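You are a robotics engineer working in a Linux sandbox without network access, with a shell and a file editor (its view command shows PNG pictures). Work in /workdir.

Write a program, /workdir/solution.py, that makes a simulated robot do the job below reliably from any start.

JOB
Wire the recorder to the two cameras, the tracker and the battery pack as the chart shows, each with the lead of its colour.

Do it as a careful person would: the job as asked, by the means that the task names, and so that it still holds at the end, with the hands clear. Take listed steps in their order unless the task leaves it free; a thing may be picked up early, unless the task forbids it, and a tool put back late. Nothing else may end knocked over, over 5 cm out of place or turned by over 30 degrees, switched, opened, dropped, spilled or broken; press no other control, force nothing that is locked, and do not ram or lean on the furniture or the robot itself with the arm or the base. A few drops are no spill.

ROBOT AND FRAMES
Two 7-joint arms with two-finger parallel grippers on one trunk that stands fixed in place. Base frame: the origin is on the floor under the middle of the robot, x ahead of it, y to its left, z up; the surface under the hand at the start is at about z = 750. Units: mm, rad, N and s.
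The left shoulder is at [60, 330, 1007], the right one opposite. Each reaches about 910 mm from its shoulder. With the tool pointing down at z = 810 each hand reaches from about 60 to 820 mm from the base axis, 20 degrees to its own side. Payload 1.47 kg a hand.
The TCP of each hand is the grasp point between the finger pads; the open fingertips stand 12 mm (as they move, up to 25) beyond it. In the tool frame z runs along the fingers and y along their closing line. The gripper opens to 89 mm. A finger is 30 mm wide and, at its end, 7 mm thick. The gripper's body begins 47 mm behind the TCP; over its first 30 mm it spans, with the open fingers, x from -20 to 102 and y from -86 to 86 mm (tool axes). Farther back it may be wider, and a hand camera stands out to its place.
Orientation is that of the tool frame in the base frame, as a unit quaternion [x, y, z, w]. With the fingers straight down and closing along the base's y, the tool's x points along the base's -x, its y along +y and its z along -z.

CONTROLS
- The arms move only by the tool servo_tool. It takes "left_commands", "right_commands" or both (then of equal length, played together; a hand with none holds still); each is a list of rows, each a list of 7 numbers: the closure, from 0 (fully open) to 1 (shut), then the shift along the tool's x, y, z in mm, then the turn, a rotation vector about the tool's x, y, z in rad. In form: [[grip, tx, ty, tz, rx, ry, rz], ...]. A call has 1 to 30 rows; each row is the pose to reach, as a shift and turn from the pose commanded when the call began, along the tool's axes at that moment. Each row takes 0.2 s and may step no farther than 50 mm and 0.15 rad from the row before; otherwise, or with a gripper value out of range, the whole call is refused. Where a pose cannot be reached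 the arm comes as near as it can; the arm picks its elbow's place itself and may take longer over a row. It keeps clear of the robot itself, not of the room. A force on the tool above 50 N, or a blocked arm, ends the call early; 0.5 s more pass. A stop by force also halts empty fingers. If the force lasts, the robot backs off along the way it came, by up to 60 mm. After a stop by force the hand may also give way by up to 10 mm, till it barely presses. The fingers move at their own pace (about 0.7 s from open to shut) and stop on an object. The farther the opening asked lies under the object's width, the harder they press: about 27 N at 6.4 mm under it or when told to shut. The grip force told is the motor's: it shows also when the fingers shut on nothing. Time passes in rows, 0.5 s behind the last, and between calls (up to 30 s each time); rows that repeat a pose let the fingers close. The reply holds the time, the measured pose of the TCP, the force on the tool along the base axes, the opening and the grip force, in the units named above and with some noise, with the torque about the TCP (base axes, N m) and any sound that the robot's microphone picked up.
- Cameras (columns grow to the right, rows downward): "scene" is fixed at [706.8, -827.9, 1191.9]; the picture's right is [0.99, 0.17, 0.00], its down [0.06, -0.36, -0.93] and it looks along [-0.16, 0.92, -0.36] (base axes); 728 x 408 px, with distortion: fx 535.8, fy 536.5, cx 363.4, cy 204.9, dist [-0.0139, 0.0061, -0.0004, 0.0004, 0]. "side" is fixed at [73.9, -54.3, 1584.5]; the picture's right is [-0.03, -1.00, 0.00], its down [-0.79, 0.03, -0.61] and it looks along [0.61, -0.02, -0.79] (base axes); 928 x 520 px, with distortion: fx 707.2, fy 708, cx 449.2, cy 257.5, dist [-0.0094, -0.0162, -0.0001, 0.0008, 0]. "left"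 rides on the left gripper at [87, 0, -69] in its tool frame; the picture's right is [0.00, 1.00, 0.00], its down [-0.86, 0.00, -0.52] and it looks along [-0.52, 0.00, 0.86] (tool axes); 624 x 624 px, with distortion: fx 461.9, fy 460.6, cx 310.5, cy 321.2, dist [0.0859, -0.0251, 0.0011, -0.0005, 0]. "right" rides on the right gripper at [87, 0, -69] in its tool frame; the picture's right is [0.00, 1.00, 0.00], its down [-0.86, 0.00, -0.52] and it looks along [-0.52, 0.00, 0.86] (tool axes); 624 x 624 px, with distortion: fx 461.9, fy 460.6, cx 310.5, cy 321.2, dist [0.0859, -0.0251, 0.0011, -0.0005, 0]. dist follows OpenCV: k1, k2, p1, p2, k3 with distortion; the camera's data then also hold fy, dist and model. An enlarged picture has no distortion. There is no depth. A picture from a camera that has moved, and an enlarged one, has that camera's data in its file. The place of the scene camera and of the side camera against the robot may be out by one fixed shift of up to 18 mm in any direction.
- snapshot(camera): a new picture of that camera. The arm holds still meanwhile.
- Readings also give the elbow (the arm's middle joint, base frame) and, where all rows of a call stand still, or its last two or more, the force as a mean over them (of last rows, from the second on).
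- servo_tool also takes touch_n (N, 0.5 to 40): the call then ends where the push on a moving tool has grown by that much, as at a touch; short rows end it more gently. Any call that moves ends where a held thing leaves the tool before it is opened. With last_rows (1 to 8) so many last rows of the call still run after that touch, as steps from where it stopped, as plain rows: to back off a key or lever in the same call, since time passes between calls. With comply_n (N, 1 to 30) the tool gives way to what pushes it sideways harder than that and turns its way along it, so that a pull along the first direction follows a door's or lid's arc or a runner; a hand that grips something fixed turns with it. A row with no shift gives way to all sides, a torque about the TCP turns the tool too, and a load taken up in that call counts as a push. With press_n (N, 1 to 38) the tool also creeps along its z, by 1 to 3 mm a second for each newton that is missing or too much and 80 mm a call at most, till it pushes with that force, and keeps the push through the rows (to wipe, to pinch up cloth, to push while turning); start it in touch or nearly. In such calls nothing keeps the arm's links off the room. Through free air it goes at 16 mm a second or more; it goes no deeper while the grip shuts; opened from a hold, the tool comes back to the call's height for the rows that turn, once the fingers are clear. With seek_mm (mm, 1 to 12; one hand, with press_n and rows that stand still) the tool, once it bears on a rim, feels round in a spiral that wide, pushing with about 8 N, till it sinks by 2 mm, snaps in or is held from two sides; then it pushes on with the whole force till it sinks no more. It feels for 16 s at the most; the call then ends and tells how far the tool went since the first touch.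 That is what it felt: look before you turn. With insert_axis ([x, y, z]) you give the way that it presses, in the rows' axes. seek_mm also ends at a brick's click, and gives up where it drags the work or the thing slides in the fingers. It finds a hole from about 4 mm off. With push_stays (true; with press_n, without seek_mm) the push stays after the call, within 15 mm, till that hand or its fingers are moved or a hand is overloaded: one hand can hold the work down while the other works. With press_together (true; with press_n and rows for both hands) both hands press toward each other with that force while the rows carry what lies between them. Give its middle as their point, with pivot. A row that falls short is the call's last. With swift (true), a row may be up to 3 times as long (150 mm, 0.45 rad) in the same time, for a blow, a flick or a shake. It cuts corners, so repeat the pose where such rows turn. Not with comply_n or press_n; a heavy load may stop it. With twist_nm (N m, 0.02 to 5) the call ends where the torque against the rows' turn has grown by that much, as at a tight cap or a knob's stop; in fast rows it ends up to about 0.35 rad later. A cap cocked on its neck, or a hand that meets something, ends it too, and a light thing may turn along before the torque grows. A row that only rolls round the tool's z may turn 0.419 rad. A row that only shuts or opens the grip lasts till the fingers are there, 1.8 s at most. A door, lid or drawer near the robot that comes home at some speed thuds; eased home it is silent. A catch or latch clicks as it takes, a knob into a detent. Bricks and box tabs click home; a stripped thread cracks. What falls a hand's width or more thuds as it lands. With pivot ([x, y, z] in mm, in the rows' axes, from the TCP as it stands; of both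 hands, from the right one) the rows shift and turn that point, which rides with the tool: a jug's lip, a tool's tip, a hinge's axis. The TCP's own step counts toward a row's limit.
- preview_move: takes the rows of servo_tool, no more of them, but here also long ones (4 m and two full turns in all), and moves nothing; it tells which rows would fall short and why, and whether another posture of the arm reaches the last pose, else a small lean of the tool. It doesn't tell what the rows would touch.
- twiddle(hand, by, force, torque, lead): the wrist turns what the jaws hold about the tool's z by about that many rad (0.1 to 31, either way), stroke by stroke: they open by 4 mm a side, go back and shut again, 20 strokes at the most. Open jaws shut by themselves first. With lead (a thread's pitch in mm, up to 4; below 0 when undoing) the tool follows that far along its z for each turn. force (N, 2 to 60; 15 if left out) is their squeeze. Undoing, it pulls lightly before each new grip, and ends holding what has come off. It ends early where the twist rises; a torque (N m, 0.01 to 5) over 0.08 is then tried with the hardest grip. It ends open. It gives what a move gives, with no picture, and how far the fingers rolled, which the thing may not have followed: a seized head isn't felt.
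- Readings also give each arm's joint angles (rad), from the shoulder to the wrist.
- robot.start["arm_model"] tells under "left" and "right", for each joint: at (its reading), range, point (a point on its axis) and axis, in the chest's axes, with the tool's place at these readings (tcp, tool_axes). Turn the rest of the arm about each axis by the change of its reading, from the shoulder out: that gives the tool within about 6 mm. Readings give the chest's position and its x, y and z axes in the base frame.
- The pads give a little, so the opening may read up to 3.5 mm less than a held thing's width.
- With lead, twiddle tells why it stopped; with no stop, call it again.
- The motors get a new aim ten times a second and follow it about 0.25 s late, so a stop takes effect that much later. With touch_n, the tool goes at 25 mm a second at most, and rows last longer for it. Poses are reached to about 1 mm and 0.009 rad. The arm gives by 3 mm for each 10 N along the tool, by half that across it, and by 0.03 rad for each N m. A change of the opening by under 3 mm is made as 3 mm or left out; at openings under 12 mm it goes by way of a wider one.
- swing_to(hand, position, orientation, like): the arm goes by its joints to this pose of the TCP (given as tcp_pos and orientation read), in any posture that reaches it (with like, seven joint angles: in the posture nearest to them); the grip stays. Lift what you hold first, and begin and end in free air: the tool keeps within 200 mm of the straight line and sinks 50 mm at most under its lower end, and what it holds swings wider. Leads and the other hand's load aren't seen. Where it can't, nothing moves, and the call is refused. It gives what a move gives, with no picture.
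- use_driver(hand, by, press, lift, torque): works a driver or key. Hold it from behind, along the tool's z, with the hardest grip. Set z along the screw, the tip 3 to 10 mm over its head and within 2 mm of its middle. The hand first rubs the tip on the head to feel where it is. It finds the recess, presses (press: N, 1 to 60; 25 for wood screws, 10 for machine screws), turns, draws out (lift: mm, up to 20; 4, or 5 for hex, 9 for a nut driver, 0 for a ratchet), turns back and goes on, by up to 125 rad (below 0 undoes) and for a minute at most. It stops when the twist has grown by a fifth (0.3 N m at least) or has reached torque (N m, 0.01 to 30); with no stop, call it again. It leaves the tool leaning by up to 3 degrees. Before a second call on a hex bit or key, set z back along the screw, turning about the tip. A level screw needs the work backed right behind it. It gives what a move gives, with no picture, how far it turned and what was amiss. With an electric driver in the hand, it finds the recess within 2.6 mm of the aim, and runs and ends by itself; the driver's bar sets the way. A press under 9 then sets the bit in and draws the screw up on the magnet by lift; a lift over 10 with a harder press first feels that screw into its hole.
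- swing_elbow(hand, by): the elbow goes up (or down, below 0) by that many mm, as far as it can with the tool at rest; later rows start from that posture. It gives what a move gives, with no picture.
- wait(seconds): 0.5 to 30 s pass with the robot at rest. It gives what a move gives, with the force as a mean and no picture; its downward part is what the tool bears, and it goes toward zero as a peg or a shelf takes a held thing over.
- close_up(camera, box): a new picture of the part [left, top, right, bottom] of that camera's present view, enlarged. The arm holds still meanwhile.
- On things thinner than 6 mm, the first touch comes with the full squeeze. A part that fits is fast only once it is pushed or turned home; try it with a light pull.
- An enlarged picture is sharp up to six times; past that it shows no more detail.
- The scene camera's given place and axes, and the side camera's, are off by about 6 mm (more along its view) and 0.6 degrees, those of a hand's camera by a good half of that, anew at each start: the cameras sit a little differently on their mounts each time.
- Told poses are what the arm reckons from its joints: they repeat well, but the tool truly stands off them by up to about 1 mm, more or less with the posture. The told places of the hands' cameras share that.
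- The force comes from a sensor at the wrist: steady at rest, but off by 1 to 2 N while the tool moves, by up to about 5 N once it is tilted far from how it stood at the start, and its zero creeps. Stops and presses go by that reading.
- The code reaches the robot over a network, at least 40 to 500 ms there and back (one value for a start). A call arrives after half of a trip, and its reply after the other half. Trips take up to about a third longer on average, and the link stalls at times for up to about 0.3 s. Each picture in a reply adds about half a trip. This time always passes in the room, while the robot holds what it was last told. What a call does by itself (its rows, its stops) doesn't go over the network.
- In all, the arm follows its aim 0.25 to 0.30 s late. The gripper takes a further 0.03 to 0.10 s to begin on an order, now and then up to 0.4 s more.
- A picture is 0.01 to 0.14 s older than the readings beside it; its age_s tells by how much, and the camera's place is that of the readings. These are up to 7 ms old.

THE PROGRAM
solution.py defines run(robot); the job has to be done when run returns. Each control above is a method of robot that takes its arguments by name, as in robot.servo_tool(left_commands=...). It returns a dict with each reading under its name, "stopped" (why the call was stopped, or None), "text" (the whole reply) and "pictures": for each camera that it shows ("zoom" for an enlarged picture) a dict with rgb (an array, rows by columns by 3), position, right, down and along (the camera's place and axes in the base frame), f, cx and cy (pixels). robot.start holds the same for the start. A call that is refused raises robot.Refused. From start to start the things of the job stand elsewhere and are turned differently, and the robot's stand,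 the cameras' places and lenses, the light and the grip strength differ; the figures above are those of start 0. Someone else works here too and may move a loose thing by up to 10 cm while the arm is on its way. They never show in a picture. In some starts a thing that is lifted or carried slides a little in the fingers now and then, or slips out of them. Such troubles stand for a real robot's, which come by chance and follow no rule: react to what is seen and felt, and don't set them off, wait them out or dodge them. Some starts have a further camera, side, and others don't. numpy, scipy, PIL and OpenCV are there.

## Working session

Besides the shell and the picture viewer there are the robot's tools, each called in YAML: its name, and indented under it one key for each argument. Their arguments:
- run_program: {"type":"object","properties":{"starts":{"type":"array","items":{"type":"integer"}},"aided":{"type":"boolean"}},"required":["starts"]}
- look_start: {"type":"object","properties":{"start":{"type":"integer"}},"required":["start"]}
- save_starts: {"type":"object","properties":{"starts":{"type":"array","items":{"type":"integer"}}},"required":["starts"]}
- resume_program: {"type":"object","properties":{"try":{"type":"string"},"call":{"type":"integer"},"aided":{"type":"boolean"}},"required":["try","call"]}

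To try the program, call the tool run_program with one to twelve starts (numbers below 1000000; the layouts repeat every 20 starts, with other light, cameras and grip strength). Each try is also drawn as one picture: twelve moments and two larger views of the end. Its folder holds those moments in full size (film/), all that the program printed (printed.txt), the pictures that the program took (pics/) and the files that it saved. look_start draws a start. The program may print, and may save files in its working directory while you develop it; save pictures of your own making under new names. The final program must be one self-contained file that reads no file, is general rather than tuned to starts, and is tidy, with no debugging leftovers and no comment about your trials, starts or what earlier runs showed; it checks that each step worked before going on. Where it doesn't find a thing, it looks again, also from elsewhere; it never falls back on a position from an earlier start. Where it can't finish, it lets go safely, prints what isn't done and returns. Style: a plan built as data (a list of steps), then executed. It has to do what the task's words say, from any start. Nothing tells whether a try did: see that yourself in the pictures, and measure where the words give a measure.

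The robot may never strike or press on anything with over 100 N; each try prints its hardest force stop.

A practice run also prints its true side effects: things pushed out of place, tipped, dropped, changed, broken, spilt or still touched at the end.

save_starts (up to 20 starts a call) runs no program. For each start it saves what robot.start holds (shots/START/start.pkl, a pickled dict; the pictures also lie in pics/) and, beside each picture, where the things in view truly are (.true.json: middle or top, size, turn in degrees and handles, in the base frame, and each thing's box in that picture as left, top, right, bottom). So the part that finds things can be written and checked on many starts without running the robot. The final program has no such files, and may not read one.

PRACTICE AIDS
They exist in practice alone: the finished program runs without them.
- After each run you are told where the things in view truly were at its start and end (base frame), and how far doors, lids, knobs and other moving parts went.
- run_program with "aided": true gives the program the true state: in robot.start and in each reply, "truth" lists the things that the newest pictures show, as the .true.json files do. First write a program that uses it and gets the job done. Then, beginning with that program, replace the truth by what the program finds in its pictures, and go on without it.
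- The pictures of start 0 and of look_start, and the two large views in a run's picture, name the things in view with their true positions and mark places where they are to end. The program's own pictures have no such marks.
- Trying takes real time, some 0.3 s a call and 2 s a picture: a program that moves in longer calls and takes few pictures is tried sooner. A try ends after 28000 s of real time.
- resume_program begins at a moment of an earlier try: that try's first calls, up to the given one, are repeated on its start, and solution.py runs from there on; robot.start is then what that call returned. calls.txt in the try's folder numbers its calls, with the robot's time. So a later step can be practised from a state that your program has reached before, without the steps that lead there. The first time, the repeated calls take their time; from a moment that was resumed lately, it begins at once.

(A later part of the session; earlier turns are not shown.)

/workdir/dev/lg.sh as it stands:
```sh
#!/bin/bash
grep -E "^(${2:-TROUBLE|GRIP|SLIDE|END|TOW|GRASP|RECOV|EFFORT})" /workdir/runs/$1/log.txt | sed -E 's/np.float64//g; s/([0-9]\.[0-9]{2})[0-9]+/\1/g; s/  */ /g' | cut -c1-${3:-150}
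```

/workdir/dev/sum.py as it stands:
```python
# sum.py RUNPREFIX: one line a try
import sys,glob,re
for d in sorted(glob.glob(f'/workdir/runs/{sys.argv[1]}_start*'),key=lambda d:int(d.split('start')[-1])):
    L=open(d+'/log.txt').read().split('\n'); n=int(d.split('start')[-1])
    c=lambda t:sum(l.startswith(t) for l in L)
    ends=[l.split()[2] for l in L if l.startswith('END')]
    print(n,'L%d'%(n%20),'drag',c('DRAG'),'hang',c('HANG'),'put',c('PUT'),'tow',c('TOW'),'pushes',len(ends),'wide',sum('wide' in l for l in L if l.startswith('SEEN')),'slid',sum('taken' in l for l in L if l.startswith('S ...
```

run_program:
  starts: [210,211,212,213,214,215,216,217,218,219]

```text
start 210: the program ran to its end; ended at 750 s after 493 calls; force stops 0; side effects: none; picture: runs/032_start210/film.png
truly, at the start (base frame, mm): yellow lead middle [697.0, 33.0, 753.0]; yellow plug middle [836.0, -99.0, 757.0], turned -137.0 degrees; yellow plug middle [557.0, 164.0, 757.0], turned 46.0 degrees; red lead middle [644.0, -112.0, 752.0]; red plug middle [515.0, 28.0, 755.0], turned 43.0 degrees; red plug middle [773.0, -251.0, 755.0], turned -137.0 degrees; blue lead middle [770.0, -39.0, 752.0]; blue plug middle [887.0, -189.0, 755.0], turned -141.0 degrees; blue plug middle [652.0, 107.0, 755.0], turned 39.0 degrees; green lead middle [705.0, -66.0, 752.0]; green plug middle [573.0, 72.0, 756.0], turned 44.0 degrees; green plug middle [837.0, -203.0, 756.0], turned -136.0 degrees; wiring chart middle [817.0, 143.0, 883.0], turned -49.0 degrees
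truly, at the end (base frame, mm): yellow lead middle [385.0, -116.0, 767.0]; yellow plug middle [507.0, -101.0, 786.0], turned -45.0 degrees; yellow plug middle [391.0, 16.0, 786.0], turned -45.0 degrees; red lead middle [528.0, -259.0, 767.0]; red plug middle [534.0, -131.0, 786.0], turned -45.0 degrees; red plug middle [646.0, -245.0, 786.0], turned -45.0 degrees; blue lead middle [443.0, -174.0, 769.0]; blue plug middle [563.0, -159.0, 786.0], turned -45.0 degrees; blue plug middle [448.0, -47.0, 786.0], turned -45.0 degrees; green lead middle [587.0, -317.0, 767.0]; green plug middle [591.0, -187.0, 786.0], turned -45.0 degrees; green plug middle [708.0, -304.0, 786.0], turned -45.0 degrees; shipping label middle [877.0, -340.0, 825.0], turned -45.0 degrees; camera box middle [785.0, -439.0, 771.0], turned -41.0 degrees; label feeder middle [895.0, -321.0, 787.0], turned -45.0 degrees; return carton left bottom flap middle [905.0, -594.0, 759.0], turned to 0.0 degrees (shut 90.0, open 0.0)
truly, parts that move: return carton left bottom flap turns from 90 (shut) to 0 (open) degrees: 0 at the start, 0 to 0 on the way, 0 at the end; return carton left wall turns from 90 (shut) to 0 (open) degrees: 2 at the start, 2 to 2 on the way, 2 at the end
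All four leads are plugged in.
real 609 calls 493

start 211: the program ran to its end; ended at 893 s after 496 calls; force stops 0; side effects: none; picture: runs/032_start211/film.png
truly, at the start (base frame, mm): yellow lead middle [686.0, 79.0, 753.0]; yellow plug middle [839.0, -36.0, 757.0], turned -131.0 degrees; yellow plug middle [532.0, 194.0, 757.0], turned 51.0 degrees; red lead middle [585.0, -25.0, 752.0]; red plug middle [460.0, 118.0, 755.0], turned 41.0 degrees; red plug middle [710.0, -168.0, 755.0], turned -139.0 degrees; blue lead middle [768.0, -7.0, 753.0]; blue plug middle [882.0, -153.0, 755.0], turned -137.0 degrees; blue plug middle [634.0, 107.0, 755.0], turned 69.0 degrees; green lead middle [676.0, -24.0, 752.0]; green plug middle [541.0, 111.0, 756.0], turned 45.0 degrees; green plug middle [811.0, -159.0, 756.0], turned -135.0 degrees
truly, at the end (base frame, mm): yellow lead middle [384.0, -115.0, 767.0]; yellow plug middle [507.0, -101.0, 786.0], turned -45.0 degrees; yellow plug middle [391.0, 16.0, 786.0], turned -45.0 degrees; red lead middle [529.0, -260.0, 767.0]; red plug middle [534.0, -131.0, 786.0], turned -45.0 degrees; red plug middle [646.0, -245.0, 786.0], turned -45.0 degrees; blue lead middle [446.0, -173.0, 764.0]; blue plug middle [562.0, -159.0, 786.0], turned -44.0 degrees; blue plug middle [448.0, -47.0, 786.0], turned -45.0 degrees; green lead middle [587.0, -317.0, 767.0]; green plug middle [591.0, -187.0, 786.0], turned -45.0 degrees; green plug middle [708.0, -304.0, 786.0], turned -45.0 degrees; shipping label middle [877.0, -340.0, 825.0], turned -45.0 degrees; camera box middle [785.0, -439.0, 771.0], turned -41.0 degrees; label feeder middle [895.0, -321.0, 787.0], turned -45.0 degrees
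truly, parts that move: return carton left bottom flap turns from 90 (shut) to 0 (open) degrees: 0 at the start, 0 to 0 on the way, 0 at the end
All four leads are plugged in.
real 664 calls 496

start 212: the program ran to its end; ended at 939 s after 617 calls; force stops 0; side effects: none; picture: runs/032_start212/film.png
truly, at the start (base frame, mm): yellow lead middle [638.0, 31.0, 753.0]; yellow plug middle [780.0, -99.0, 757.0], turned -132.0 degrees; yellow plug middle [496.0, 161.0, 757.0], turned 48.0 degrees; red lead middle [669.0, -118.0, 753.0]; red plug middle [520.0, 1.0, 758.0], turned 52.0 degrees; red plug middle [818.0, -236.0, 755.0], turned -128.0 degrees; blue lead middle [707.0, 54.0, 752.0]; blue plug middle [839.0, -83.0, 755.0], turned -136.0 degrees; blue plug middle [575.0, 190.0, 755.0], turned 44.0 degrees; green lead middle [581.0, -75.0, 752.0]; green plug middle [446.0, 60.0, 756.0], turned 45.0 degrees; green plug middle [716.0, -210.0, 756.0], turned -135.0 degrees; wiring chart middle [840.0, 128.0, 883.0], turned -42.0 degrees
truly, at the end (base frame, mm): yellow lead middle [385.0, -116.0, 767.0]; yellow plug middle [507.0, -101.0, 786.0], turned -44.0 degrees; yellow plug middle [391.0, 16.0, 786.0], turned -44.0 degrees; red lead middle [528.0, -259.0, 767.0]; red plug middle [534.0, -131.0, 786.0], turned -45.0 degrees; red plug middle [646.0, -245.0, 785.0], turned -45.0 degrees; blue lead middle [443.0, -175.0, 768.0]; blue plug middle [563.0, -159.0, 786.0], turned -45.0 degrees; blue plug middle [449.0, -47.0, 786.0], turned -45.0 degrees; green lead middle [586.0, -318.0, 766.0]; green plug middle [591.0, -187.0, 785.0], turned -45.0 degrees; green plug middle [707.0, -304.0, 785.0], turned -45.0 degrees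; shipping label middle [877.0, -340.0, 825.0], turned -45.0 degrees; camera box middle [785.0, -439.0, 771.0], turned -41.0 degrees; label feeder middle [895.0, -321.0, 787.0], turned -45.0 degrees; return carton left top flap middle [1032.0, -467.0, 759.0], turned to 0.0 degrees (shut 90.0, open 0.0)
truly, parts that move: return carton left bottom flap turns from 90 (shut) to 0 (open) degrees: 0 at the start, 0 to 0 on the way, 0 at the end; return carton left wall turns from 90 (shut) to 0 (open) degrees: 2 at the start, 2 to 2 on the way, 2 at the end; return carton left top flap turns from 90 (shut) to 0 (open) degrees: 0 at the start, 0 to 0 on the way, 0 at the end
All four leads are plugged in.
real 684 calls 617

start 213: the program ran to its end; ended at 771 s after 516 calls; force stops 0; side effects: none; picture: runs/032_start213/film.png
truly, at the start (base frame, mm): yellow lead middle [699.0, 38.0, 753.0]; yellow plug middle [814.0, -116.0, 757.0], turned -142.0 degrees; yellow plug middle [584.0, 193.0, 757.0], turned 37.0 degrees; red lead middle [601.0, -11.0, 752.0]; red plug middle [475.0, 132.0, 755.0], turned 41.0 degrees; red plug middle [726.0, -153.0, 755.0], turned -140.0 degrees; blue lead middle [779.0, -30.0, 753.0]; blue plug middle [892.0, -180.0, 755.0], turned -141.0 degrees; blue plug middle [645.0, 93.0, 755.0], turned 62.0 degrees; green lead middle [688.0, -71.0, 752.0]; green plug middle [574.0, 83.0, 756.0], turned 36.0 degrees; green plug middle [797.0, -227.0, 756.0], turned -150.0 degrees
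truly, at the end (base frame, mm): yellow lead middle [385.0, -116.0, 768.0]; yellow plug middle [507.0, -101.0, 786.0], turned -45.0 degrees; yellow plug middle [391.0, 16.0, 786.0], turned -45.0 degrees; red lead middle [528.0, -259.0, 767.0]; red plug middle [534.0, -131.0, 786.0], turned -45.0 degrees; red plug middle [646.0, -245.0, 786.0], turned -45.0 degrees; blue lead middle [443.0, -175.0, 768.0]; blue plug middle [562.0, -159.0, 786.0], turned -45.0 degrees; blue plug middle [449.0, -47.0, 786.0], turned -45.0 degrees; green lead middle [586.0, -317.0, 769.0]; green plug middle [591.0, -187.0, 786.0], turned -45.0 degrees; green plug middle [707.0, -304.0, 787.0], turned -45.0 degrees; shipping label middle [877.0, -340.0, 825.0], turned -45.0 degrees; camera box middle [785.0, -439.0, 771.0], turned -41.0 degrees; label feeder middle [895.0, -321.0, 787.0], turned -45.0 degrees; return carton left bottom flap middle [905.0, -594.0, 759.0], turned to 0.0 degrees (shut 90.0, open 0.0)
truly, parts that move: return carton left bottom flap turns from 90 (shut) to 0 (open) degrees: 0 at the start, 0 to 0 on the way, 0 at the end; return carton left wall turns from 90 (shut) to 0 (open) degrees: 2 at the start, 2 to 2 on the way, 2 at the end
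All four leads are plugged in.
real 606 calls 516

start 214: the program ran to its end; ended at 707 s after 467 calls; force stops 0; side effects: none; picture: runs/032_start214/film.png
truly, at the start (base frame, mm): yellow lead middle [638.0, 35.0, 753.0]; yellow plug middle [781.0, -94.0, 757.0], turned -132.0 degrees; yellow plug middle [496.0, 164.0, 757.0], turned 48.0 degrees; red lead middle [554.0, -43.0, 752.0]; red plug middle [420.0, 93.0, 755.0], turned 45.0 degrees; red plug middle [687.0, -178.0, 755.0], turned -135.0 degrees; blue lead middle [695.0, 72.0, 752.0]; blue plug middle [839.0, -53.0, 755.0], turned -131.0 degrees; blue plug middle [553.0, 197.0, 755.0], turned 49.0 degrees; green lead middle [621.0, -19.0, 752.0]; green plug middle [475.0, 103.0, 756.0], turned 50.0 degrees; green plug middle [767.0, -142.0, 756.0], turned -130.0 degrees
truly, at the end (base frame, mm): yellow lead middle [385.0, -115.0, 767.0]; yellow plug middle [507.0, -101.0, 786.0], turned -45.0 degrees; yellow plug middle [391.0, 16.0, 786.0], turned -45.0 degrees; red lead middle [527.0, -259.0, 767.0]; red plug middle [534.0, -130.0, 786.0], turned -45.0 degrees; red plug middle [646.0, -245.0, 785.0], turned -45.0 degrees; blue lead middle [443.0, -174.0, 768.0]; blue plug middle [562.0, -159.0, 786.0], turned -45.0 degrees; blue plug middle [448.0, -47.0, 786.0], turned -45.0 degrees; green lead middle [587.0, -317.0, 767.0]; green plug middle [591.0, -187.0, 786.0], turned -45.0 degrees; green plug middle [707.0, -304.0, 786.0], turned -45.0 degrees; shipping label middle [877.0, -340.0, 825.0], turned -45.0 degrees; camera box middle [785.0, -439.0, 771.0], turned -41.0 degrees; label feeder middle [895.0, -321.0, 787.0], turned -45.0 degrees; return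 carton left bottom flap middle [905.0, -594.0, 759.0], turned to 0.0 degrees (shut 90.0, open 0.0)
truly, parts that move: return carton left bottom flap turns from 90 (shut) to 0 (open) degrees: 0 at the start, 0 to 0 on the way, 0 at the end; return carton left wall turns from 90 (shut) to 0 (open) degrees: 2 at the start, 2 to 2 on the way, 2 at the end
All four leads are plugged in.
real 567 calls 467

start 215: the program ran to its end; ended at 813 s after 578 calls; force stops 0; side effects: none; picture: runs/032_start215/film.png
truly, at the start (base frame, mm): yellow lead middle [664.0, 31.0, 753.0]; yellow plug middle [791.0, -113.0, 757.0], turned -139.0 degrees; yellow plug middle [539.0, 176.0, 757.0], turned 41.0 degrees; red lead middle [595.0, -39.0, 752.0]; red plug middle [471.0, 105.0, 755.0], turned 41.0 degrees; red plug middle [719.0, -183.0, 755.0], turned -139.0 degrees; blue lead middle [768.0, -5.0, 752.0]; blue plug middle [895.0, -147.0, 755.0], turned -138.0 degrees; blue plug middle [642.0, 136.0, 755.0], turned 42.0 degrees; green lead middle [714.0, -62.0, 752.0]; green plug middle [565.0, 58.0, 756.0], turned 52.0 degrees; green plug middle [864.0, -180.0, 756.0], turned -128.0 degrees; wiring chart middle [783.0, 176.0, 883.0], turned -45.0 degrees
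truly, at the end (base frame, mm): yellow lead middle [385.0, -112.0, 762.0]; yellow plug middle [507.0, -101.0, 785.0], turned -45.0 degrees; yellow plug middle [390.0, 16.0, 786.0], turned -45.0 degrees; red lead middle [530.0, -258.0, 764.0]; red plug middle [534.0, -131.0, 785.0], turned -45.0 degrees; red plug middle [646.0, -245.0, 786.0], turned -44.0 degrees; blue lead middle [443.0, -174.0, 768.0]; blue plug middle [563.0, -159.0, 786.0], turned -45.0 degrees; blue plug middle [448.0, -47.0, 786.0], turned -45.0 degrees; green lead middle [587.0, -318.0, 768.0]; green plug middle [591.0, -187.0, 786.0], turned -45.0 degrees; green plug middle [708.0, -304.0, 786.0], turned -45.0 degrees; shipping label middle [877.0, -340.0, 825.0], turned -45.0 degrees; camera box middle [785.0, -439.0, 771.0], turned -41.0 degrees; label feeder middle [895.0, -321.0, 787.0], turned -45.0 degrees; return carton left bottom flap middle [905.0, -594.0, 759.0], turned to 0.0 degrees (shut 90.0, open 0.0)
truly, parts that move: return carton left bottom flap turns from 90 (shut) to 0 (open) degrees: 0 at the start, 0 to 0 on the way, 0 at the end; return carton left wall turns from 90 (shut) to 0 (open) degrees: 2 at the start, 2 to 2 on the way, 2 at the end
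Planning anew: the red plug slipped out of the right hand.
All four leads are plugged in.
real 678 calls 578

start 216: the program ran to its end; ended at 647 s after 463 calls; force stops 0; side effects: none; picture: runs/032_start216/film.png
truly, at the start (base frame, mm): yellow lead middle [655.0, 56.0, 753.0]; yellow plug middle [793.0, -79.0, 757.0], turned -134.0 degrees; yellow plug middle [518.0, 190.0, 757.0], turned 46.0 degrees; red lead middle [640.0, -55.0, 753.0]; red plug middle [513.0, 82.0, 755.0], turned 51.0 degrees; red plug middle [758.0, -200.0, 755.0], turned -137.0 degrees; blue lead middle [734.0, 70.0, 752.0]; blue plug middle [870.0, -63.0, 755.0], turned -134.0 degrees; blue plug middle [598.0, 202.0, 755.0], turned 46.0 degrees; green lead middle [702.0, -98.0, 752.0]; green plug middle [550.0, 14.0, 756.0], turned 49.0 degrees; green plug middle [852.0, -216.0, 756.0], turned -127.0 degrees
truly, at the end (base frame, mm): yellow lead middle [385.0, -116.0, 767.0]; yellow plug middle [507.0, -101.0, 786.0], turned -45.0 degrees; yellow plug middle [391.0, 16.0, 786.0], turned -45.0 degrees; red lead middle [528.0, -259.0, 767.0]; red plug middle [534.0, -130.0, 786.0], turned -45.0 degrees; red plug middle [647.0, -245.0, 786.0], turned -45.0 degrees; blue lead middle [443.0, -175.0, 769.0]; blue plug middle [563.0, -159.0, 786.0], turned -45.0 degrees; blue plug middle [448.0, -46.0, 786.0], turned -45.0 degrees; green lead middle [586.0, -317.0, 768.0]; green plug middle [591.0, -187.0, 786.0], turned -45.0 degrees; green plug middle [708.0, -304.0, 786.0], turned -45.0 degrees; shipping label middle [877.0, -340.0, 825.0], turned -45.0 degrees; camera box middle [785.0, -439.0, 771.0], turned -41.0 degrees; label feeder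 middle [895.0, -321.0, 787.0], turned -45.0 degrees; return carton left bottom flap middle [905.0, -594.0, 759.0], turned to 0.0 degrees (shut 90.0, open 0.0)
truly, parts that move: return carton left bottom flap turns from 90 (shut) to 0 (open) degrees: 0 at the start, 0 to 0 on the way, 0 at the end; return carton left wall turns from 90 (shut) to 0 (open) degrees: 2 at the start, 2 to 2 on the way, 2 at the end
All four leads are plugged in.
real 535 calls 463

start 217: the program ran to its end; ended at 798 s after 482 calls; force stops 0; side effects: none; picture: runs/032_start217/film.png
truly, at the start (base frame, mm): yellow lead middle [649.0, 42.0, 753.0]; yellow plug middle [787.0, -92.0, 757.0], turned -134.0 degrees; yellow plug middle [511.0, 177.0, 757.0], turned 46.0 degrees; red lead middle [626.0, -112.0, 752.0]; red plug middle [492.0, 23.0, 755.0], turned 45.0 degrees; red plug middle [760.0, -245.0, 755.0], turned -135.0 degrees; blue lead middle [767.0, -14.0, 752.0]; blue plug middle [900.0, -150.0, 755.0], turned -136.0 degrees; blue plug middle [634.0, 122.0, 755.0], turned 44.0 degrees; green lead middle [705.0, -82.0, 752.0]; green plug middle [588.0, 68.0, 756.0], turned 38.0 degrees; green plug middle [823.0, -233.0, 756.0], turned -142.0 degrees; wiring chart middle [831.0, 140.0, 883.0], turned -44.0 degrees
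truly, at the end (base frame, mm): yellow lead middle [385.0, -116.0, 766.0]; yellow plug middle [507.0, -101.0, 785.0], turned -45.0 degrees; yellow plug middle [391.0, 16.0, 785.0], turned -45.0 degrees; red lead middle [527.0, -259.0, 767.0]; red plug middle [534.0, -131.0, 786.0], turned -45.0 degrees; red plug middle [646.0, -245.0, 784.0], turned -45.0 degrees; blue lead middle [443.0, -175.0, 767.0]; blue plug middle [562.0, -159.0, 786.0], turned -45.0 degrees; blue plug middle [448.0, -47.0, 786.0], turned -45.0 degrees; green lead middle [587.0, -317.0, 767.0]; green plug middle [591.0, -187.0, 786.0], turned -45.0 degrees; green plug middle [708.0, -304.0, 786.0], turned -45.0 degrees; shipping label middle [877.0, -340.0, 825.0], turned -45.0 degrees; camera box middle [785.0, -439.0, 771.0], turned -41.0 degrees; label feeder middle [895.0, -321.0, 787.0], turned -45.0 degrees
truly, parts that move: return carton left bottom flap turns from 90 (shut) to 0 (open) degrees: 0 at the start, 0 to 0 on the way, 0 at the end
All four leads are plugged in.
real 597 calls 482

start 218: the program ran to its end; ended at 716 s after 515 calls; force stops 0; side effects: none; picture: runs/032_start218/film.png
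truly, at the start (base frame, mm): yellow lead middle [667.0, 59.0, 753.0]; yellow plug middle [792.0, -88.0, 757.0], turned -140.0 degrees; yellow plug middle [543.0, 206.0, 757.0], turned 40.0 degrees; red lead middle [633.0, -62.0, 752.0]; red plug middle [504.0, 76.0, 755.0], turned 39.0 degrees; red plug middle [762.0, -198.0, 755.0], turned -138.0 degrees; blue lead middle [792.0, -46.0, 752.0]; blue plug middle [911.0, -194.0, 755.0], turned -141.0 degrees; blue plug middle [672.0, 101.0, 755.0], turned 39.0 degrees; green lead middle [600.0, -3.0, 754.0]; green plug middle [499.0, 152.0, 756.0], turned 36.0 degrees; green plug middle [704.0, -156.0, 757.0], turned -142.0 degrees
truly, at the end (base frame, mm): yellow lead middle [385.0, -116.0, 766.0]; yellow plug middle [507.0, -101.0, 786.0], turned -45.0 degrees; yellow plug middle [391.0, 16.0, 786.0], turned -45.0 degrees; red lead middle [528.0, -259.0, 766.0]; red plug middle [534.0, -131.0, 786.0], turned -45.0 degrees; red plug middle [646.0, -245.0, 785.0], turned -45.0 degrees; blue lead middle [442.0, -174.0, 768.0]; blue plug middle [562.0, -159.0, 786.0], turned -45.0 degrees; blue plug middle [448.0, -47.0, 786.0], turned -45.0 degrees; green lead middle [589.0, -316.0, 763.0]; green plug middle [591.0, -187.0, 786.0], turned -45.0 degrees; green plug middle [707.0, -304.0, 785.0], turned -45.0 degrees; shipping label middle [877.0, -340.0, 825.0], turned -45.0 degrees; camera box middle [785.0, -439.0, 771.0], turned -41.0 degrees; label feeder middle [895.0, -321.0, 787.0], turned -45.0 degrees; return carton left bottom flap middle [905.0, -594.0, 759.0], turned to 0.0 degrees (shut 90.0, open 0.0)
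truly, parts that move: return carton left bottom flap turns from 90 (shut) to 0 (open) degrees: 0 at the start, 0 to 0 on the way, 0 at the end; return carton left wall turns from 90 (shut) to 0 (open) degrees: 2 at the start, 2 to 2 on the way, 2 at the end
All four leads are plugged in.
real 601 calls 515

start 219: the program ran to its end; ended at 795 s after 457 calls; force stops 0; side effects: none; picture: runs/032_start219/film.png
truly, at the start (base frame, mm): yellow lead middle [671.0, 49.0, 753.0]; yellow plug middle [784.0, -107.0, 757.0], turned -144.0 degrees; yellow plug middle [557.0, 204.0, 757.0], turned 36.0 degrees; red lead middle [616.0, -54.0, 752.0]; red plug middle [478.0, 78.0, 755.0], turned 46.0 degrees; red plug middle [753.0, -185.0, 755.0], turned -134.0 degrees; blue lead middle [748.0, -15.0, 752.0]; blue plug middle [863.0, -166.0, 755.0], turned -143.0 degrees; blue plug middle [634.0, 136.0, 755.0], turned 37.0 degrees; green lead middle [687.0, -76.0, 752.0]; green plug middle [561.0, 67.0, 756.0], turned 41.0 degrees; green plug middle [813.0, -219.0, 756.0], turned -139.0 degrees; wiring chart middle [798.0, 156.0, 883.0], turned -44.0 degrees
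truly, at the end (base frame, mm): yellow lead middle [386.0, -117.0, 766.0]; yellow plug middle [507.0, -101.0, 785.0], turned -45.0 degrees; yellow plug middle [391.0, 16.0, 786.0], turned -45.0 degrees; red lead middle [528.0, -259.0, 766.0]; red plug middle [534.0, -131.0, 786.0], turned -45.0 degrees; red plug middle [646.0, -245.0, 785.0], turned -45.0 degrees; blue lead middle [443.0, -174.0, 768.0]; blue plug middle [562.0, -159.0, 785.0], turned -45.0 degrees; blue plug middle [448.0, -46.0, 786.0], turned -45.0 degrees; green lead middle [587.0, -317.0, 767.0]; green plug middle [591.0, -187.0, 786.0], turned -45.0 degrees; green plug middle [708.0, -304.0, 786.0], turned -45.0 degrees; shipping label middle [877.0, -340.0, 825.0], turned -45.0 degrees; camera box middle [785.0, -439.0, 771.0], turned -41.0 degrees; label feeder middle [895.0, -321.0, 787.0], turned -45.0 degrees; return carton left bottom flap middle [905.0, -594.0, 759.0], turned to 0.0 degrees (shut 90.0, open 0.0)
truly, parts that move: return carton left bottom flap turns from 90 (shut) to 0 (open) degrees: 0 at the start, 0 to 0 on the way, 0 at the end; return carton left wall turns from 90 (shut) to 0 (open) degrees: 2 at the start, 2 to 2 on the way, 2 at the end
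All four leads are plugged in.
real 609 calls 457
```

```bash
cd /workdir; python3 dev/sum.py 032; for s in 210 212 213 215 218; do echo $s; dev/lg.sh 032_start$s 'END False|END True False|PUT|SLIDE.*taken|DRAG|TROUBLE' 130; done
```

```text
210 L10 drag 1 hang 0 put 0 tow 4 pushes 10 wide 0 slid 0 []
211 L11 drag 1 hang 1 put 1 tow 4 pushes 8 wide 0 slid 1 []
212 L12 drag 5 hang 0 put 0 tow 4 pushes 10 wide 0 slid 0 []
213 L13 drag 1 hang 0 put 0 tow 4 pushes 12 wide 0 slid 0 []
214 L14 drag 1 hang 0 put 0 tow 4 pushes 8 wide 0 slid 1 []
215 L15 drag 0 hang 2 put 0 tow 9 pushes 14 wide 0 slid 1 ['the red plug slipped out of the right hand']
216 L16 drag 0 hang 0 put 0 tow 5 pushes 10 wide 0 slid 0 []
217 L17 drag 1 hang 0 put 0 tow 4 pushes 9 wide 0 slid 2 []
218 L18 drag 0 hang 1 put 0 tow 7 pushes 12 wide 0 slid 2 []
219 L19 drag 0 hang 0 put 1 tow 4 pushes 8 wide 0 slid 2 []
210
DRAG left [78.17 82.97 5.5 ] [27.5 47.63 0. ] [124.75 82. 25.7 ] 17
END False False [364.49 -0.22 36. ] [-0.21 -0.21 -0.4 ]
END False False [365.3 -2.39 35.61] [0. 0. 0.1]
212
END False False [165.24 7.07 36.18] [-0.41 2.55 0.3 ]
END False False [164.87 -1.55 33.16] [-0.21 -0.21 0.1 ]
DRAG right [103.45 67.55 5.5 ] [-35. 60.62 0. ] [325.25 86.5 25.7 ] 20
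DRAG left [89.54 71.44 5.5 ] [ 0. 55. 0.] [124.75 90.5 29.7 ] 36
DRAG left [ 9.77 56.69 6.5 ] [ 0. 70. 0.] [42.5 56.5 29.7] 20
DRAG left [ 6.17 58.31 6.5 ] [ 0. 70. 0.] [42.5 55. 29.7] 21
DRAG left [ 5.35 58.19 6.5 ] [ 0. 70. 0.] [42.5 54. 29.7] 21
213
END False False [364.99 -1.39 34.92] [-0.07 -0.21 0.3 ]
END False False [364.89 -0.49 35.56] [ 0. -0.42 3.1 ]
END False False [364.7 -0.01 36.39] [ 0. -0.28 -2.5 ]
END False False [367.53 -1.56 35.77] [0.07 0.07 0. ]
DRAG left [123.71 221.24 5. ] [ -0. -55. 0.] [124.75 221. 29.7 ] 33
215
END False False [ 0.49 -2.31 35.24] [ 0.28 -0.28 -0.1 ]
END False False [164.82 8.59 33.49] [ 0.09 6.15 -4.6 ]
END False False [164.73 9.55 34.22] [ 1.29 7.49 -5.9 ]
END False False [164.77 10.72 34.82] [ 1.43 6.36 -8.4 ]
END False False [166.4 -0.36 36.11] [-0. -0.14 0.1 ]
SLIDE left [-0. -0.72 1.03 5.44 -0.02] 0.09 taken
TROUBLE the red plug slipped out of the right hand
END False False [203.54 0.06 35.44] [-0.14 -0.14 -0.3 ]
218
SLIDE right [-0.98 -0.29 -1. -3.83 -0.03] 0.11 taken
SLIDE right [-1.35 -0.28 -0.42 -3.57 0.3 ] 0.11 taken
END False False [364.74 -0.39 35.03] [-0.07 -0.07 -0.5 ]
END False False [365.86 -1.46 35.72] [-0.28 0.28 0.1 ]
END False False [84. -0.94 35.86] [-0.28 -0.28 -2.3 ]
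END False False [84.93 3.57 35.93] [-2.05 4.17 1.1 ]
```

run_program:
  starts: [220,221,222,223,224,225,226,227,228,229]

```text
start 220: the program ran to its end; ended at 886 s after 477 calls; force stops 0; side effects: none; picture: runs/033_start220/film.png
truly, at the start (base frame, mm): yellow lead middle [623.0, 4.0, 753.0]; yellow plug middle [783.0, -101.0, 757.0], turned -126.0 degrees; yellow plug middle [462.0, 110.0, 757.0], turned 57.0 degrees; red lead middle [638.0, -93.0, 752.0]; red plug middle [488.0, 25.0, 755.0], turned 52.0 degrees; red plug middle [787.0, -209.0, 755.0], turned -128.0 degrees; blue lead middle [725.0, 32.0, 752.0]; blue plug middle [857.0, -106.0, 755.0], turned -136.0 degrees; blue plug middle [594.0, 168.0, 755.0], turned 44.0 degrees; green lead middle [695.0, -26.0, 752.0]; green plug middle [563.0, 111.0, 756.0], turned 44.0 degrees; green plug middle [829.0, -161.0, 756.0], turned -132.0 degrees; wiring chart middle [792.0, 158.0, 883.0], turned -44.0 degrees
truly, at the end (base frame, mm): yellow lead middle [384.0, -115.0, 767.0]; yellow plug middle [507.0, -101.0, 786.0], turned -46.0 degrees; yellow plug middle [391.0, 16.0, 786.0], turned -45.0 degrees; red lead middle [527.0, -259.0, 768.0]; red plug middle [534.0, -131.0, 786.0], turned -45.0 degrees; red plug middle [646.0, -245.0, 786.0], turned -45.0 degrees; blue lead middle [442.0, -174.0, 766.0]; blue plug middle [562.0, -159.0, 786.0], turned -45.0 degrees; blue plug middle [448.0, -47.0, 786.0], turned -45.0 degrees; green lead middle [586.0, -317.0, 767.0]; green plug middle [591.0, -187.0, 786.0], turned -45.0 degrees; green plug middle [707.0, -304.0, 786.0], turned -45.0 degrees; shipping label middle [877.0, -340.0, 825.0], turned -45.0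 degrees; camera box middle [785.0, -439.0, 771.0], turned -41.0 degrees; label feeder middle [895.0, -321.0, 787.0], turned -45.0 degrees; return carton left bottom flap middle [905.0, -594.0, 759.0], turned to 0.0 degrees (shut 90.0, open 0.0)
truly, parts that move: return carton left bottom flap turns from 90 (shut) to 0 (open) degrees: 0 at the start, 0 to 0 on the way, 0 at the end; return carton left wall turns from 90 (shut) to 0 (open) degrees: 2 at the start, 2 to 2 on the way, 2 at the end
All four leads are plugged in.
real 620 calls 477

start 221: the program ran to its end; ended at 808 s after 472 calls; force stops 0; side effects: none; picture: runs/033_start221/film.png
truly, at the start (base frame, mm): yellow lead middle [680.0, 30.0, 753.0]; yellow plug middle [821.0, -100.0, 757.0], turned -137.0 degrees; yellow plug middle [537.0, 158.0, 757.0], turned 46.0 degrees; red lead middle [618.0, -48.0, 752.0]; red plug middle [484.0, 87.0, 755.0], turned 45.0 degrees; red plug middle [751.0, -183.0, 755.0], turned -135.0 degrees; blue lead middle [743.0, 16.0, 752.0]; blue plug middle [878.0, -119.0, 755.0], turned -135.0 degrees; blue plug middle [609.0, 150.0, 755.0], turned 45.0 degrees; green lead middle [740.0, -53.0, 753.0]; green plug middle [591.0, 61.0, 756.0], turned 54.0 degrees; green plug middle [884.0, -176.0, 756.0], turned -128.0 degrees
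truly, at the end (base frame, mm): yellow lead middle [385.0, -116.0, 767.0]; yellow plug middle [507.0, -101.0, 786.0], turned -45.0 degrees; yellow plug middle [391.0, 16.0, 786.0], turned -45.0 degrees; red lead middle [528.0, -258.0, 765.0]; red plug middle [534.0, -131.0, 786.0], turned -45.0 degrees; red plug middle [646.0, -245.0, 785.0], turned -45.0 degrees; blue lead middle [445.0, -172.0, 764.0]; blue plug middle [562.0, -159.0, 786.0], turned -45.0 degrees; blue plug middle [448.0, -46.0, 786.0], turned -45.0 degrees; green lead middle [591.0, -318.0, 765.0]; green plug middle [591.0, -187.0, 786.0], turned -45.0 degrees; green plug middle [708.0, -304.0, 786.0], turned -45.0 degrees; shipping label middle [877.0, -340.0, 825.0], turned -45.0 degrees; camera box middle [785.0, -439.0, 771.0], turned -41.0 degrees; label feeder middle [895.0, -321.0, 787.0], turned -45.0 degrees; return carton left top flap middle [1032.0, -467.0, 759.0], turned to 0.0 degrees (shut 90.0, open 0.0)
truly, parts that move: return carton left bottom flap turns from 90 (shut) to 0 (open) degrees: 0 at the start, 0 to 0 on the way, 0 at the end; return carton left wall turns from 90 (shut) to 0 (open) degrees: 2 at the start, 2 to 2 on the way, 2 at the end; return carton left top flap turns from 90 (shut) to 0 (open) degrees: 0 at the start, 0 to 0 on the way, 0 at the end
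All four leads are plugged in.
real 631 calls 472

start 222: the program ran to its end; ended at 720 s after 466 calls; force stops 0; side effects: none; picture: runs/033_start222/film.png
truly, at the start (base frame, mm): yellow lead middle [732.0, 20.0, 753.0]; yellow plug middle [884.0, -90.0, 757.0], turned -116.0 degrees; yellow plug middle [601.0, 158.0, 757.0], turned 42.0 degrees; red lead middle [678.0, -114.0, 752.0]; red plug middle [557.0, 31.0, 755.0], turned 40.0 degrees; red plug middle [803.0, -253.0, 755.0], turned -135.0 degrees; blue lead middle [763.0, -44.0, 754.0]; blue plug middle [887.0, -185.0, 755.0], turned -131.0 degrees; blue plug middle [660.0, 113.0, 755.0], turned 31.0 degrees; green lead middle [655.0, -36.0, 752.0]; green plug middle [525.0, 99.0, 756.0], turned 48.0 degrees; green plug middle [763.0, -190.0, 756.0], turned -151.0 degrees
truly, at the end (base frame, mm): yellow lead middle [384.0, -115.0, 767.0]; yellow plug middle [507.0, -101.0, 786.0], turned -45.0 degrees; yellow plug middle [391.0, 16.0, 786.0], turned -45.0 degrees; red lead middle [528.0, -259.0, 767.0]; red plug middle [534.0, -131.0, 786.0], turned -45.0 degrees; red plug middle [646.0, -245.0, 786.0], turned -45.0 degrees; blue lead middle [443.0, -174.0, 767.0]; blue plug middle [562.0, -159.0, 786.0], turned -45.0 degrees; blue plug middle [448.0, -47.0, 786.0], turned -45.0 degrees; green lead middle [586.0, -317.0, 768.0]; green plug middle [591.0, -187.0, 786.0], turned -45.0 degrees; green plug middle [708.0, -304.0, 786.0], turned -45.0 degrees; shipping label middle [877.0, -340.0, 825.0], turned -45.0 degrees; camera box middle [785.0, -439.0, 771.0], turned -41.0 degrees; label feeder middle [895.0, -321.0, 787.0], turned -45.0 degrees; return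 carton left top flap middle [1032.0, -467.0, 759.0], turned to 0.0 degrees (shut 90.0, open 0.0)
truly, parts that move: return carton left bottom flap turns from 90 (shut) to 0 (open) degrees: 0 at the start, 0 to 0 on the way, 0 at the end; return carton left wall turns from 90 (shut) to 0 (open) degrees: 2 at the start, 2 to 2 on the way, 2 at the end; return carton left top flap turns from 90 (shut) to 0 (open) degrees: 0 at the start, 0 to 0 on the way, 0 at the end
All four leads are plugged in.
real 563 calls 466

start 223: the program ran to its end; ended at 658 s after 456 calls; force stops 0; side effects: none; picture: runs/033_start223/film.png
truly, at the start (base frame, mm): yellow lead middle [652.0, 42.0, 753.0]; yellow plug middle [794.0, -88.0, 757.0], turned -132.0 degrees; yellow plug middle [509.0, 171.0, 757.0], turned 48.0 degrees; red lead middle [605.0, -61.0, 752.0]; red plug middle [489.0, 90.0, 755.0], turned 38.0 degrees; red plug middle [722.0, -210.0, 755.0], turned -142.0 degrees; blue lead middle [722.0, 32.0, 752.0]; blue plug middle [859.0, -100.0, 755.0], turned -134.0 degrees; blue plug middle [587.0, 164.0, 755.0], turned 46.0 degrees; green lead middle [715.0, -56.0, 752.0]; green plug middle [582.0, 82.0, 756.0], turned 44.0 degrees; green plug middle [850.0, -190.0, 756.0], turned -136.0 degrees
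truly, at the end (base frame, mm): yellow lead middle [385.0, -115.0, 767.0]; yellow plug middle [507.0, -101.0, 786.0], turned -45.0 degrees; yellow plug middle [391.0, 16.0, 786.0], turned -45.0 degrees; red lead middle [529.0, -260.0, 767.0]; red plug middle [534.0, -131.0, 786.0], turned -45.0 degrees; red plug middle [646.0, -245.0, 785.0], turned -45.0 degrees; blue lead middle [443.0, -175.0, 768.0]; blue plug middle [563.0, -159.0, 786.0], turned -45.0 degrees; blue plug middle [449.0, -47.0, 786.0], turned -45.0 degrees; green lead middle [587.0, -318.0, 766.0]; green plug middle [591.0, -187.0, 786.0], turned -45.0 degrees; green plug middle [707.0, -304.0, 785.0], turned -45.0 degrees; shipping label middle [877.0, -340.0, 825.0], turned -45.0 degrees; camera box middle [785.0, -439.0, 771.0], turned -41.0 degrees; label feeder middle [895.0, -321.0, 787.0], turned -45.0 degrees; return carton left top flap middle [1032.0, -467.0, 759.0], turned to 0.0 degrees (shut 90.0, open 0.0)
truly, parts that move: return carton left wall turns from 90 (shut) to 0 (open) degrees: 2 at the start, 2 to 2 on the way, 2 at the end; return carton left top flap turns from 90 (shut) to 0 (open) degrees: 0 at the start, 0 to 0 on the way, 0 at the end
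All four leads are plugged in.
real 544 calls 456

start 224: the program ran to its end; ended at 700 s after 466 calls; force stops 0; side effects: none; picture: runs/033_start224/film.png
truly, at the start (base frame, mm): yellow lead middle [625.0, 16.0, 753.0]; yellow plug middle [782.0, -87.0, 757.0], turned -117.0 degrees; yellow plug middle [482.0, 142.0, 757.0], turned 49.0 degrees; red lead middle [634.0, -108.0, 752.0]; red plug middle [504.0, 31.0, 755.0], turned 43.0 degrees; red plug middle [763.0, -246.0, 755.0], turned -137.0 degrees; blue lead middle [744.0, 7.0, 752.0]; blue plug middle [879.0, -127.0, 755.0], turned -135.0 degrees; blue plug middle [609.0, 140.0, 755.0], turned 45.0 degrees; green lead middle [709.0, -48.0, 752.0]; green plug middle [578.0, 91.0, 756.0], turned 40.0 degrees; green plug middle [846.0, -182.0, 756.0], turned -134.0 degrees
truly, at the end (base frame, mm): yellow lead middle [385.0, -116.0, 766.0]; yellow plug middle [507.0, -101.0, 786.0], turned -45.0 degrees; yellow plug middle [390.0, 16.0, 785.0], turned -45.0 degrees; red lead middle [527.0, -259.0, 767.0]; red plug middle [534.0, -131.0, 786.0], turned -45.0 degrees; red plug middle [646.0, -245.0, 785.0], turned -45.0 degrees; blue lead middle [443.0, -174.0, 768.0]; blue plug middle [563.0, -159.0, 786.0], turned -45.0 degrees; blue plug middle [448.0, -47.0, 786.0], turned -45.0 degrees; green lead middle [587.0, -317.0, 767.0]; green plug middle [591.0, -187.0, 786.0], turned -45.0 degrees; green plug middle [708.0, -304.0, 786.0], turned -45.0 degrees; shipping label middle [877.0, -340.0, 825.0], turned -45.0 degrees; camera box middle [785.0, -439.0, 771.0], turned -41.0 degrees; label feeder middle [895.0, -321.0, 787.0], turned -45.0 degrees; return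 carton front bottom flap middle [927.0, -622.0, 752.0], turned to 0.0 degrees (shut 90.0, open 0.0)
truly, parts that move: return carton left bottom flap turns from 90 (shut) to 0 (open) degrees: 0 at the start, 0 to 0 on the way, 0 at the end; return carton left wall turns from 90 (shut) to 0 (open) degrees: 2 at the start, 2 to 2 on the way, 2 at the end; return carton front bottom flap turns from 90 (shut) to 0 (open) degrees: 0 at the start, 0 to 0 on the way, 0 at the end
All four leads are plugged in.
real 596 calls 466

start 225: the program ran to its end; ended at 805 s after 512 calls; force stops 0; side effects: none; picture: runs/033_start225/film.png
truly, at the start (base frame, mm): yellow lead middle [635.0, 0.0, 756.0]; yellow plug middle [784.0, -111.0, 758.0], turned -118.0 degrees; yellow plug middle [508.0, 141.0, 757.0], turned 42.0 degrees; red lead middle [583.0, -29.0, 752.0]; red plug middle [462.0, 119.0, 755.0], turned 39.0 degrees; red plug middle [703.0, -175.0, 755.0], turned -141.0 degrees; blue lead middle [719.0, -52.0, 752.0]; blue plug middle [808.0, -216.0, 755.0], turned -140.0 degrees; blue plug middle [636.0, 114.0, 755.0], turned 28.0 degrees; green lead middle [699.0, -59.0, 753.0]; green plug middle [537.0, 9.0, 756.0], turned 90.0 degrees; green plug middle [839.0, -182.0, 756.0], turned -130.0 degrees
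truly, at the end (base frame, mm): yellow lead middle [385.0, -116.0, 767.0]; yellow plug middle [507.0, -101.0, 786.0], turned -45.0 degrees; yellow plug middle [391.0, 16.0, 786.0], turned -45.0 degrees; red lead middle [529.0, -261.0, 769.0]; red plug middle [534.0, -131.0, 786.0], turned -45.0 degrees; red plug middle [647.0, -245.0, 786.0], turned -45.0 degrees; blue lead middle [445.0, -176.0, 768.0]; blue plug middle [562.0, -159.0, 786.0], turned -45.0 degrees; blue plug middle [448.0, -46.0, 786.0], turned -45.0 degrees; green lead middle [587.0, -317.0, 767.0]; green plug middle [591.0, -187.0, 786.0], turned -45.0 degrees; green plug middle [707.0, -304.0, 786.0], turned -45.0 degrees; shipping label middle [877.0, -340.0, 825.0], turned -45.0 degrees; camera box middle [785.0, -439.0, 771.0], turned -41.0 degrees; label feeder middle [895.0, -321.0, 787.0], turned -45.0 degrees; return carton left bottom flap middle [905.0, -594.0, 759.0], turned to 0.0 degrees (shut 90.0, open 0.0)
truly, parts that move: return carton left bottom flap turns from 90 (shut) to 0 (open) degrees: 0 at the start, 0 to 0 on the way, 0 at the end; return carton left wall turns from 90 (shut) to 0 (open) degrees: 2 at the start, 2 to 2 on the way, 2 at the end
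All four leads are plugged in.
real 610 calls 512

start 226: the program ran to its end; ended at 823 s after 498 calls; force stops 0; side effects: none; picture: runs/033_start226/film.png
truly, at the start (base frame, mm): yellow lead middle [630.0, 18.0, 753.0]; yellow plug middle [786.0, -87.0, 757.0], turned -138.0 degrees; yellow plug middle [497.0, 152.0, 757.0], turned 29.0 degrees; red lead middle [599.0, -35.0, 752.0]; red plug middle [465.0, 100.0, 755.0], turned 45.0 degrees; red plug middle [732.0, -170.0, 755.0], turned -135.0 degrees; blue lead middle [747.0, -11.0, 752.0]; blue plug middle [874.0, -153.0, 755.0], turned -139.0 degrees; blue plug middle [637.0, 143.0, 755.0], turned 26.0 degrees; green lead middle [644.0, 45.0, 753.0]; green plug middle [544.0, 204.0, 756.0], turned 29.0 degrees; green plug middle [749.0, -111.0, 756.0], turned -137.0 degrees
truly, at the end (base frame, mm): yellow lead middle [385.0, -116.0, 767.0]; yellow plug middle [507.0, -101.0, 786.0], turned -45.0 degrees; yellow plug middle [391.0, 16.0, 786.0], turned -45.0 degrees; red lead middle [528.0, -259.0, 767.0]; red plug middle [534.0, -131.0, 786.0], turned -45.0 degrees; red plug middle [646.0, -245.0, 785.0], turned -45.0 degrees; blue lead middle [443.0, -174.0, 769.0]; blue plug middle [563.0, -159.0, 786.0], turned -45.0 degrees; blue plug middle [448.0, -47.0, 786.0], turned -45.0 degrees; green lead middle [587.0, -318.0, 767.0]; green plug middle [591.0, -187.0, 786.0], turned -45.0 degrees; green plug middle [708.0, -304.0, 786.0], turned -45.0 degrees; shipping label middle [877.0, -340.0, 825.0], turned -45.0 degrees; camera box middle [785.0, -439.0, 771.0], turned -41.0 degrees; label feeder middle [895.0, -321.0, 787.0], turned -45.0 degrees; return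 carton left bottom flap middle [905.0, -594.0, 759.0], turned to 0.0 degrees (shut 90.0, open 0.0)
truly, parts that move: return carton left bottom flap turns from 90 (shut) to 0 (open) degrees: 0 at the start, 0 to 0 on the way, 0 at the end; return carton left wall turns from 90 (shut) to 0 (open) degrees: 2 at the start, 2 to 2 on the way, 2 at the end
All four leads are plugged in.
real 594 calls 498

start 227: the program ran to its end; ended at 745 s after 467 calls; force stops 0; side effects: none; picture: runs/033_start227/film.png
truly, at the start (base frame, mm): yellow lead middle [706.0, 14.0, 753.0]; yellow plug middle [851.0, -112.0, 757.0], turned -131.0 degrees; yellow plug middle [561.0, 140.0, 757.0], turned 49.0 degrees; red lead middle [588.0, -32.0, 753.0]; red plug middle [471.0, 117.0, 755.0], turned 39.0 degrees; red plug middle [708.0, -177.0, 755.0], turned -140.0 degrees; blue lead middle [745.0, 29.0, 752.0]; blue plug middle [886.0, -98.0, 755.0], turned -132.0 degrees; blue plug middle [604.0, 156.0, 755.0], turned 48.0 degrees; green lead middle [647.0, -96.0, 753.0]; green plug middle [500.0, 20.0, 756.0], turned 56.0 degrees; green plug middle [791.0, -219.0, 756.0], turned -130.0 degrees; wiring chart middle [789.0, 178.0, 883.0], turned -49.0 degrees
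truly, at the end (base frame, mm): yellow lead middle [385.0, -115.0, 767.0]; yellow plug middle [507.0, -101.0, 786.0], turned -45.0 degrees; yellow plug middle [391.0, 16.0, 786.0], turned -45.0 degrees; red lead middle [527.0, -259.0, 769.0]; red plug middle [534.0, -131.0, 786.0], turned -45.0 degrees; red plug middle [646.0, -245.0, 786.0], turned -45.0 degrees; blue lead middle [443.0, -175.0, 768.0]; blue plug middle [562.0, -159.0, 786.0], turned -45.0 degrees; blue plug middle [448.0, -47.0, 786.0], turned -45.0 degrees; green lead middle [587.0, -317.0, 767.0]; green plug middle [591.0, -187.0, 786.0], turned -45.0 degrees; green plug middle [707.0, -304.0, 786.0], turned -45.0 degrees; shipping label middle [877.0, -340.0, 825.0], turned -45.0 degrees; camera box middle [785.0, -439.0, 771.0], turned -41.0 degrees; label feeder middle [895.0, -321.0, 787.0], turned -45.0 degrees; return carton left bottom flap middle [905.0, -594.0, 759.0], turned to 0.0 degrees (shut 90.0, open 0.0)
truly, parts that move: return carton left bottom flap turns from 90 (shut) to 0 (open) degrees: 0 at the start, 0 to 0 on the way, 0 at the end; return carton left wall turns from 90 (shut) to 0 (open) degrees: 2 at the start, 2 to 2 on the way, 2 at the end
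All four leads are plugged in.
real 543 calls 467

start 228: the program ran to its end; ended at 644 s after 448 calls; force stops 0; side effects: none; picture: runs/033_start228/film.png
truly, at the start (base frame, mm): yellow lead middle [691.0, 74.0, 753.0]; yellow plug middle [827.0, -62.0, 757.0], turned -130.0 degrees; yellow plug middle [570.0, 225.0, 757.0], turned 35.0 degrees; red lead middle [660.0, -100.0, 752.0]; red plug middle [544.0, 52.0, 755.0], turned 37.0 degrees; red plug middle [775.0, -250.0, 755.0], turned -143.0 degrees; blue lead middle [775.0, -28.0, 752.0]; blue plug middle [883.0, -185.0, 755.0], turned -145.0 degrees; blue plug middle [668.0, 129.0, 755.0], turned 35.0 degrees; green lead middle [650.0, 10.0, 752.0]; green plug middle [522.0, 151.0, 756.0], turned 42.0 degrees; green plug middle [779.0, -131.0, 756.0], turned -138.0 degrees; wiring chart middle [847.0, 148.0, 883.0], turned -45.0 degrees
truly, at the end (base frame, mm): yellow lead middle [384.0, -115.0, 767.0]; yellow plug middle [507.0, -101.0, 786.0], turned -46.0 degrees; yellow plug middle [391.0, 16.0, 786.0], turned -45.0 degrees; red lead middle [528.0, -259.0, 767.0]; red plug middle [534.0, -131.0, 786.0], turned -45.0 degrees; red plug middle [646.0, -245.0, 786.0], turned -45.0 degrees; blue lead middle [442.0, -174.0, 769.0]; blue plug middle [562.0, -159.0, 786.0], turned -45.0 degrees; blue plug middle [448.0, -47.0, 786.0], turned -45.0 degrees; green lead middle [586.0, -317.0, 768.0]; green plug middle [591.0, -187.0, 786.0], turned -45.0 degrees; green plug middle [707.0, -304.0, 786.0], turned -45.0 degrees; shipping label middle [877.0, -340.0, 825.0], turned -45.0 degrees; camera box middle [785.0, -439.0, 771.0], turned -41.0 degrees; label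 feeder middle [895.0, -321.0, 787.0], turned -45.0 degrees; return carton left wall middle [969.0, -530.0, 759.0], turned to 2.0 degrees (shut 90.0, open 0.0)
truly, parts that move: return carton left bottom flap turns from 90 (shut) to 0 (open) degrees: 0 at the start, 0 to 0 on the way, 0 at the end; return carton left wall turns from 90 (shut) to 0 (open) degrees: 2 at the start, 2 to 2 on the way, 2 at the end
All four leads are plugged in.
real 498 calls 448

start 229: the program ran to its end; ended at 742 s after 515 calls; force stops 0; side effects: none; picture: runs/033_start229/film.png
truly, at the start (base frame, mm): yellow lead middle [639.0, 25.0, 753.0]; yellow plug middle [787.0, -89.0, 757.0], turned -122.0 degrees; yellow plug middle [497.0, 150.0, 757.0], turned 53.0 degrees; red lead middle [613.0, -93.0, 752.0]; red plug middle [473.0, 36.0, 755.0], turned 47.0 degrees; red plug middle [753.0, -221.0, 755.0], turned -133.0 degrees; blue lead middle [749.0, 3.0, 752.0]; blue plug middle [889.0, -126.0, 755.0], turned -133.0 degrees; blue plug middle [610.0, 132.0, 755.0], turned 47.0 degrees; green lead middle [722.0, -67.0, 753.0]; green plug middle [586.0, 61.0, 757.0], turned 46.0 degrees; green plug middle [852.0, -204.0, 756.0], turned -136.0 degrees; wiring chart middle [779.0, 178.0, 883.0], turned -42.0 degrees
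truly, at the end (base frame, mm): yellow lead middle [385.0, -116.0, 767.0]; yellow plug middle [507.0, -101.0, 786.0], turned -45.0 degrees; yellow plug middle [391.0, 16.0, 786.0], turned -45.0 degrees; red lead middle [528.0, -259.0, 768.0]; red plug middle [534.0, -131.0, 786.0], turned -45.0 degrees; red plug middle [647.0, -245.0, 786.0], turned -45.0 degrees; blue lead middle [444.0, -174.0, 767.0]; blue plug middle [563.0, -159.0, 786.0], turned -45.0 degrees; blue plug middle [448.0, -47.0, 786.0], turned -45.0 degrees; green lead middle [588.0, -316.0, 766.0]; green plug middle [591.0, -187.0, 786.0], turned -45.0 degrees; green plug middle [708.0, -304.0, 786.0], turned -45.0 degrees; shipping label middle [877.0, -340.0, 825.0], turned -45.0 degrees; camera box middle [785.0, -439.0, 771.0], turned -41.0 degrees; label feeder middle [895.0, -321.0, 787.0], turned -45.0 degrees; return carton left bottom flap middle [905.0, -594.0, 759.0], turned to 0.0 degrees (shut 90.0, open 0.0)
truly, parts that move: return carton left bottom flap turns from 90 (shut) to 0 (open) degrees: 0 at the start, 0 to 0 on the way, 0 at the end; return carton left wall turns from 90 (shut) to 0 (open) degrees: 2 at the start, 2 to 2 on the way, 2 at the end
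All four leads are plugged in.
real 583 calls 515
```

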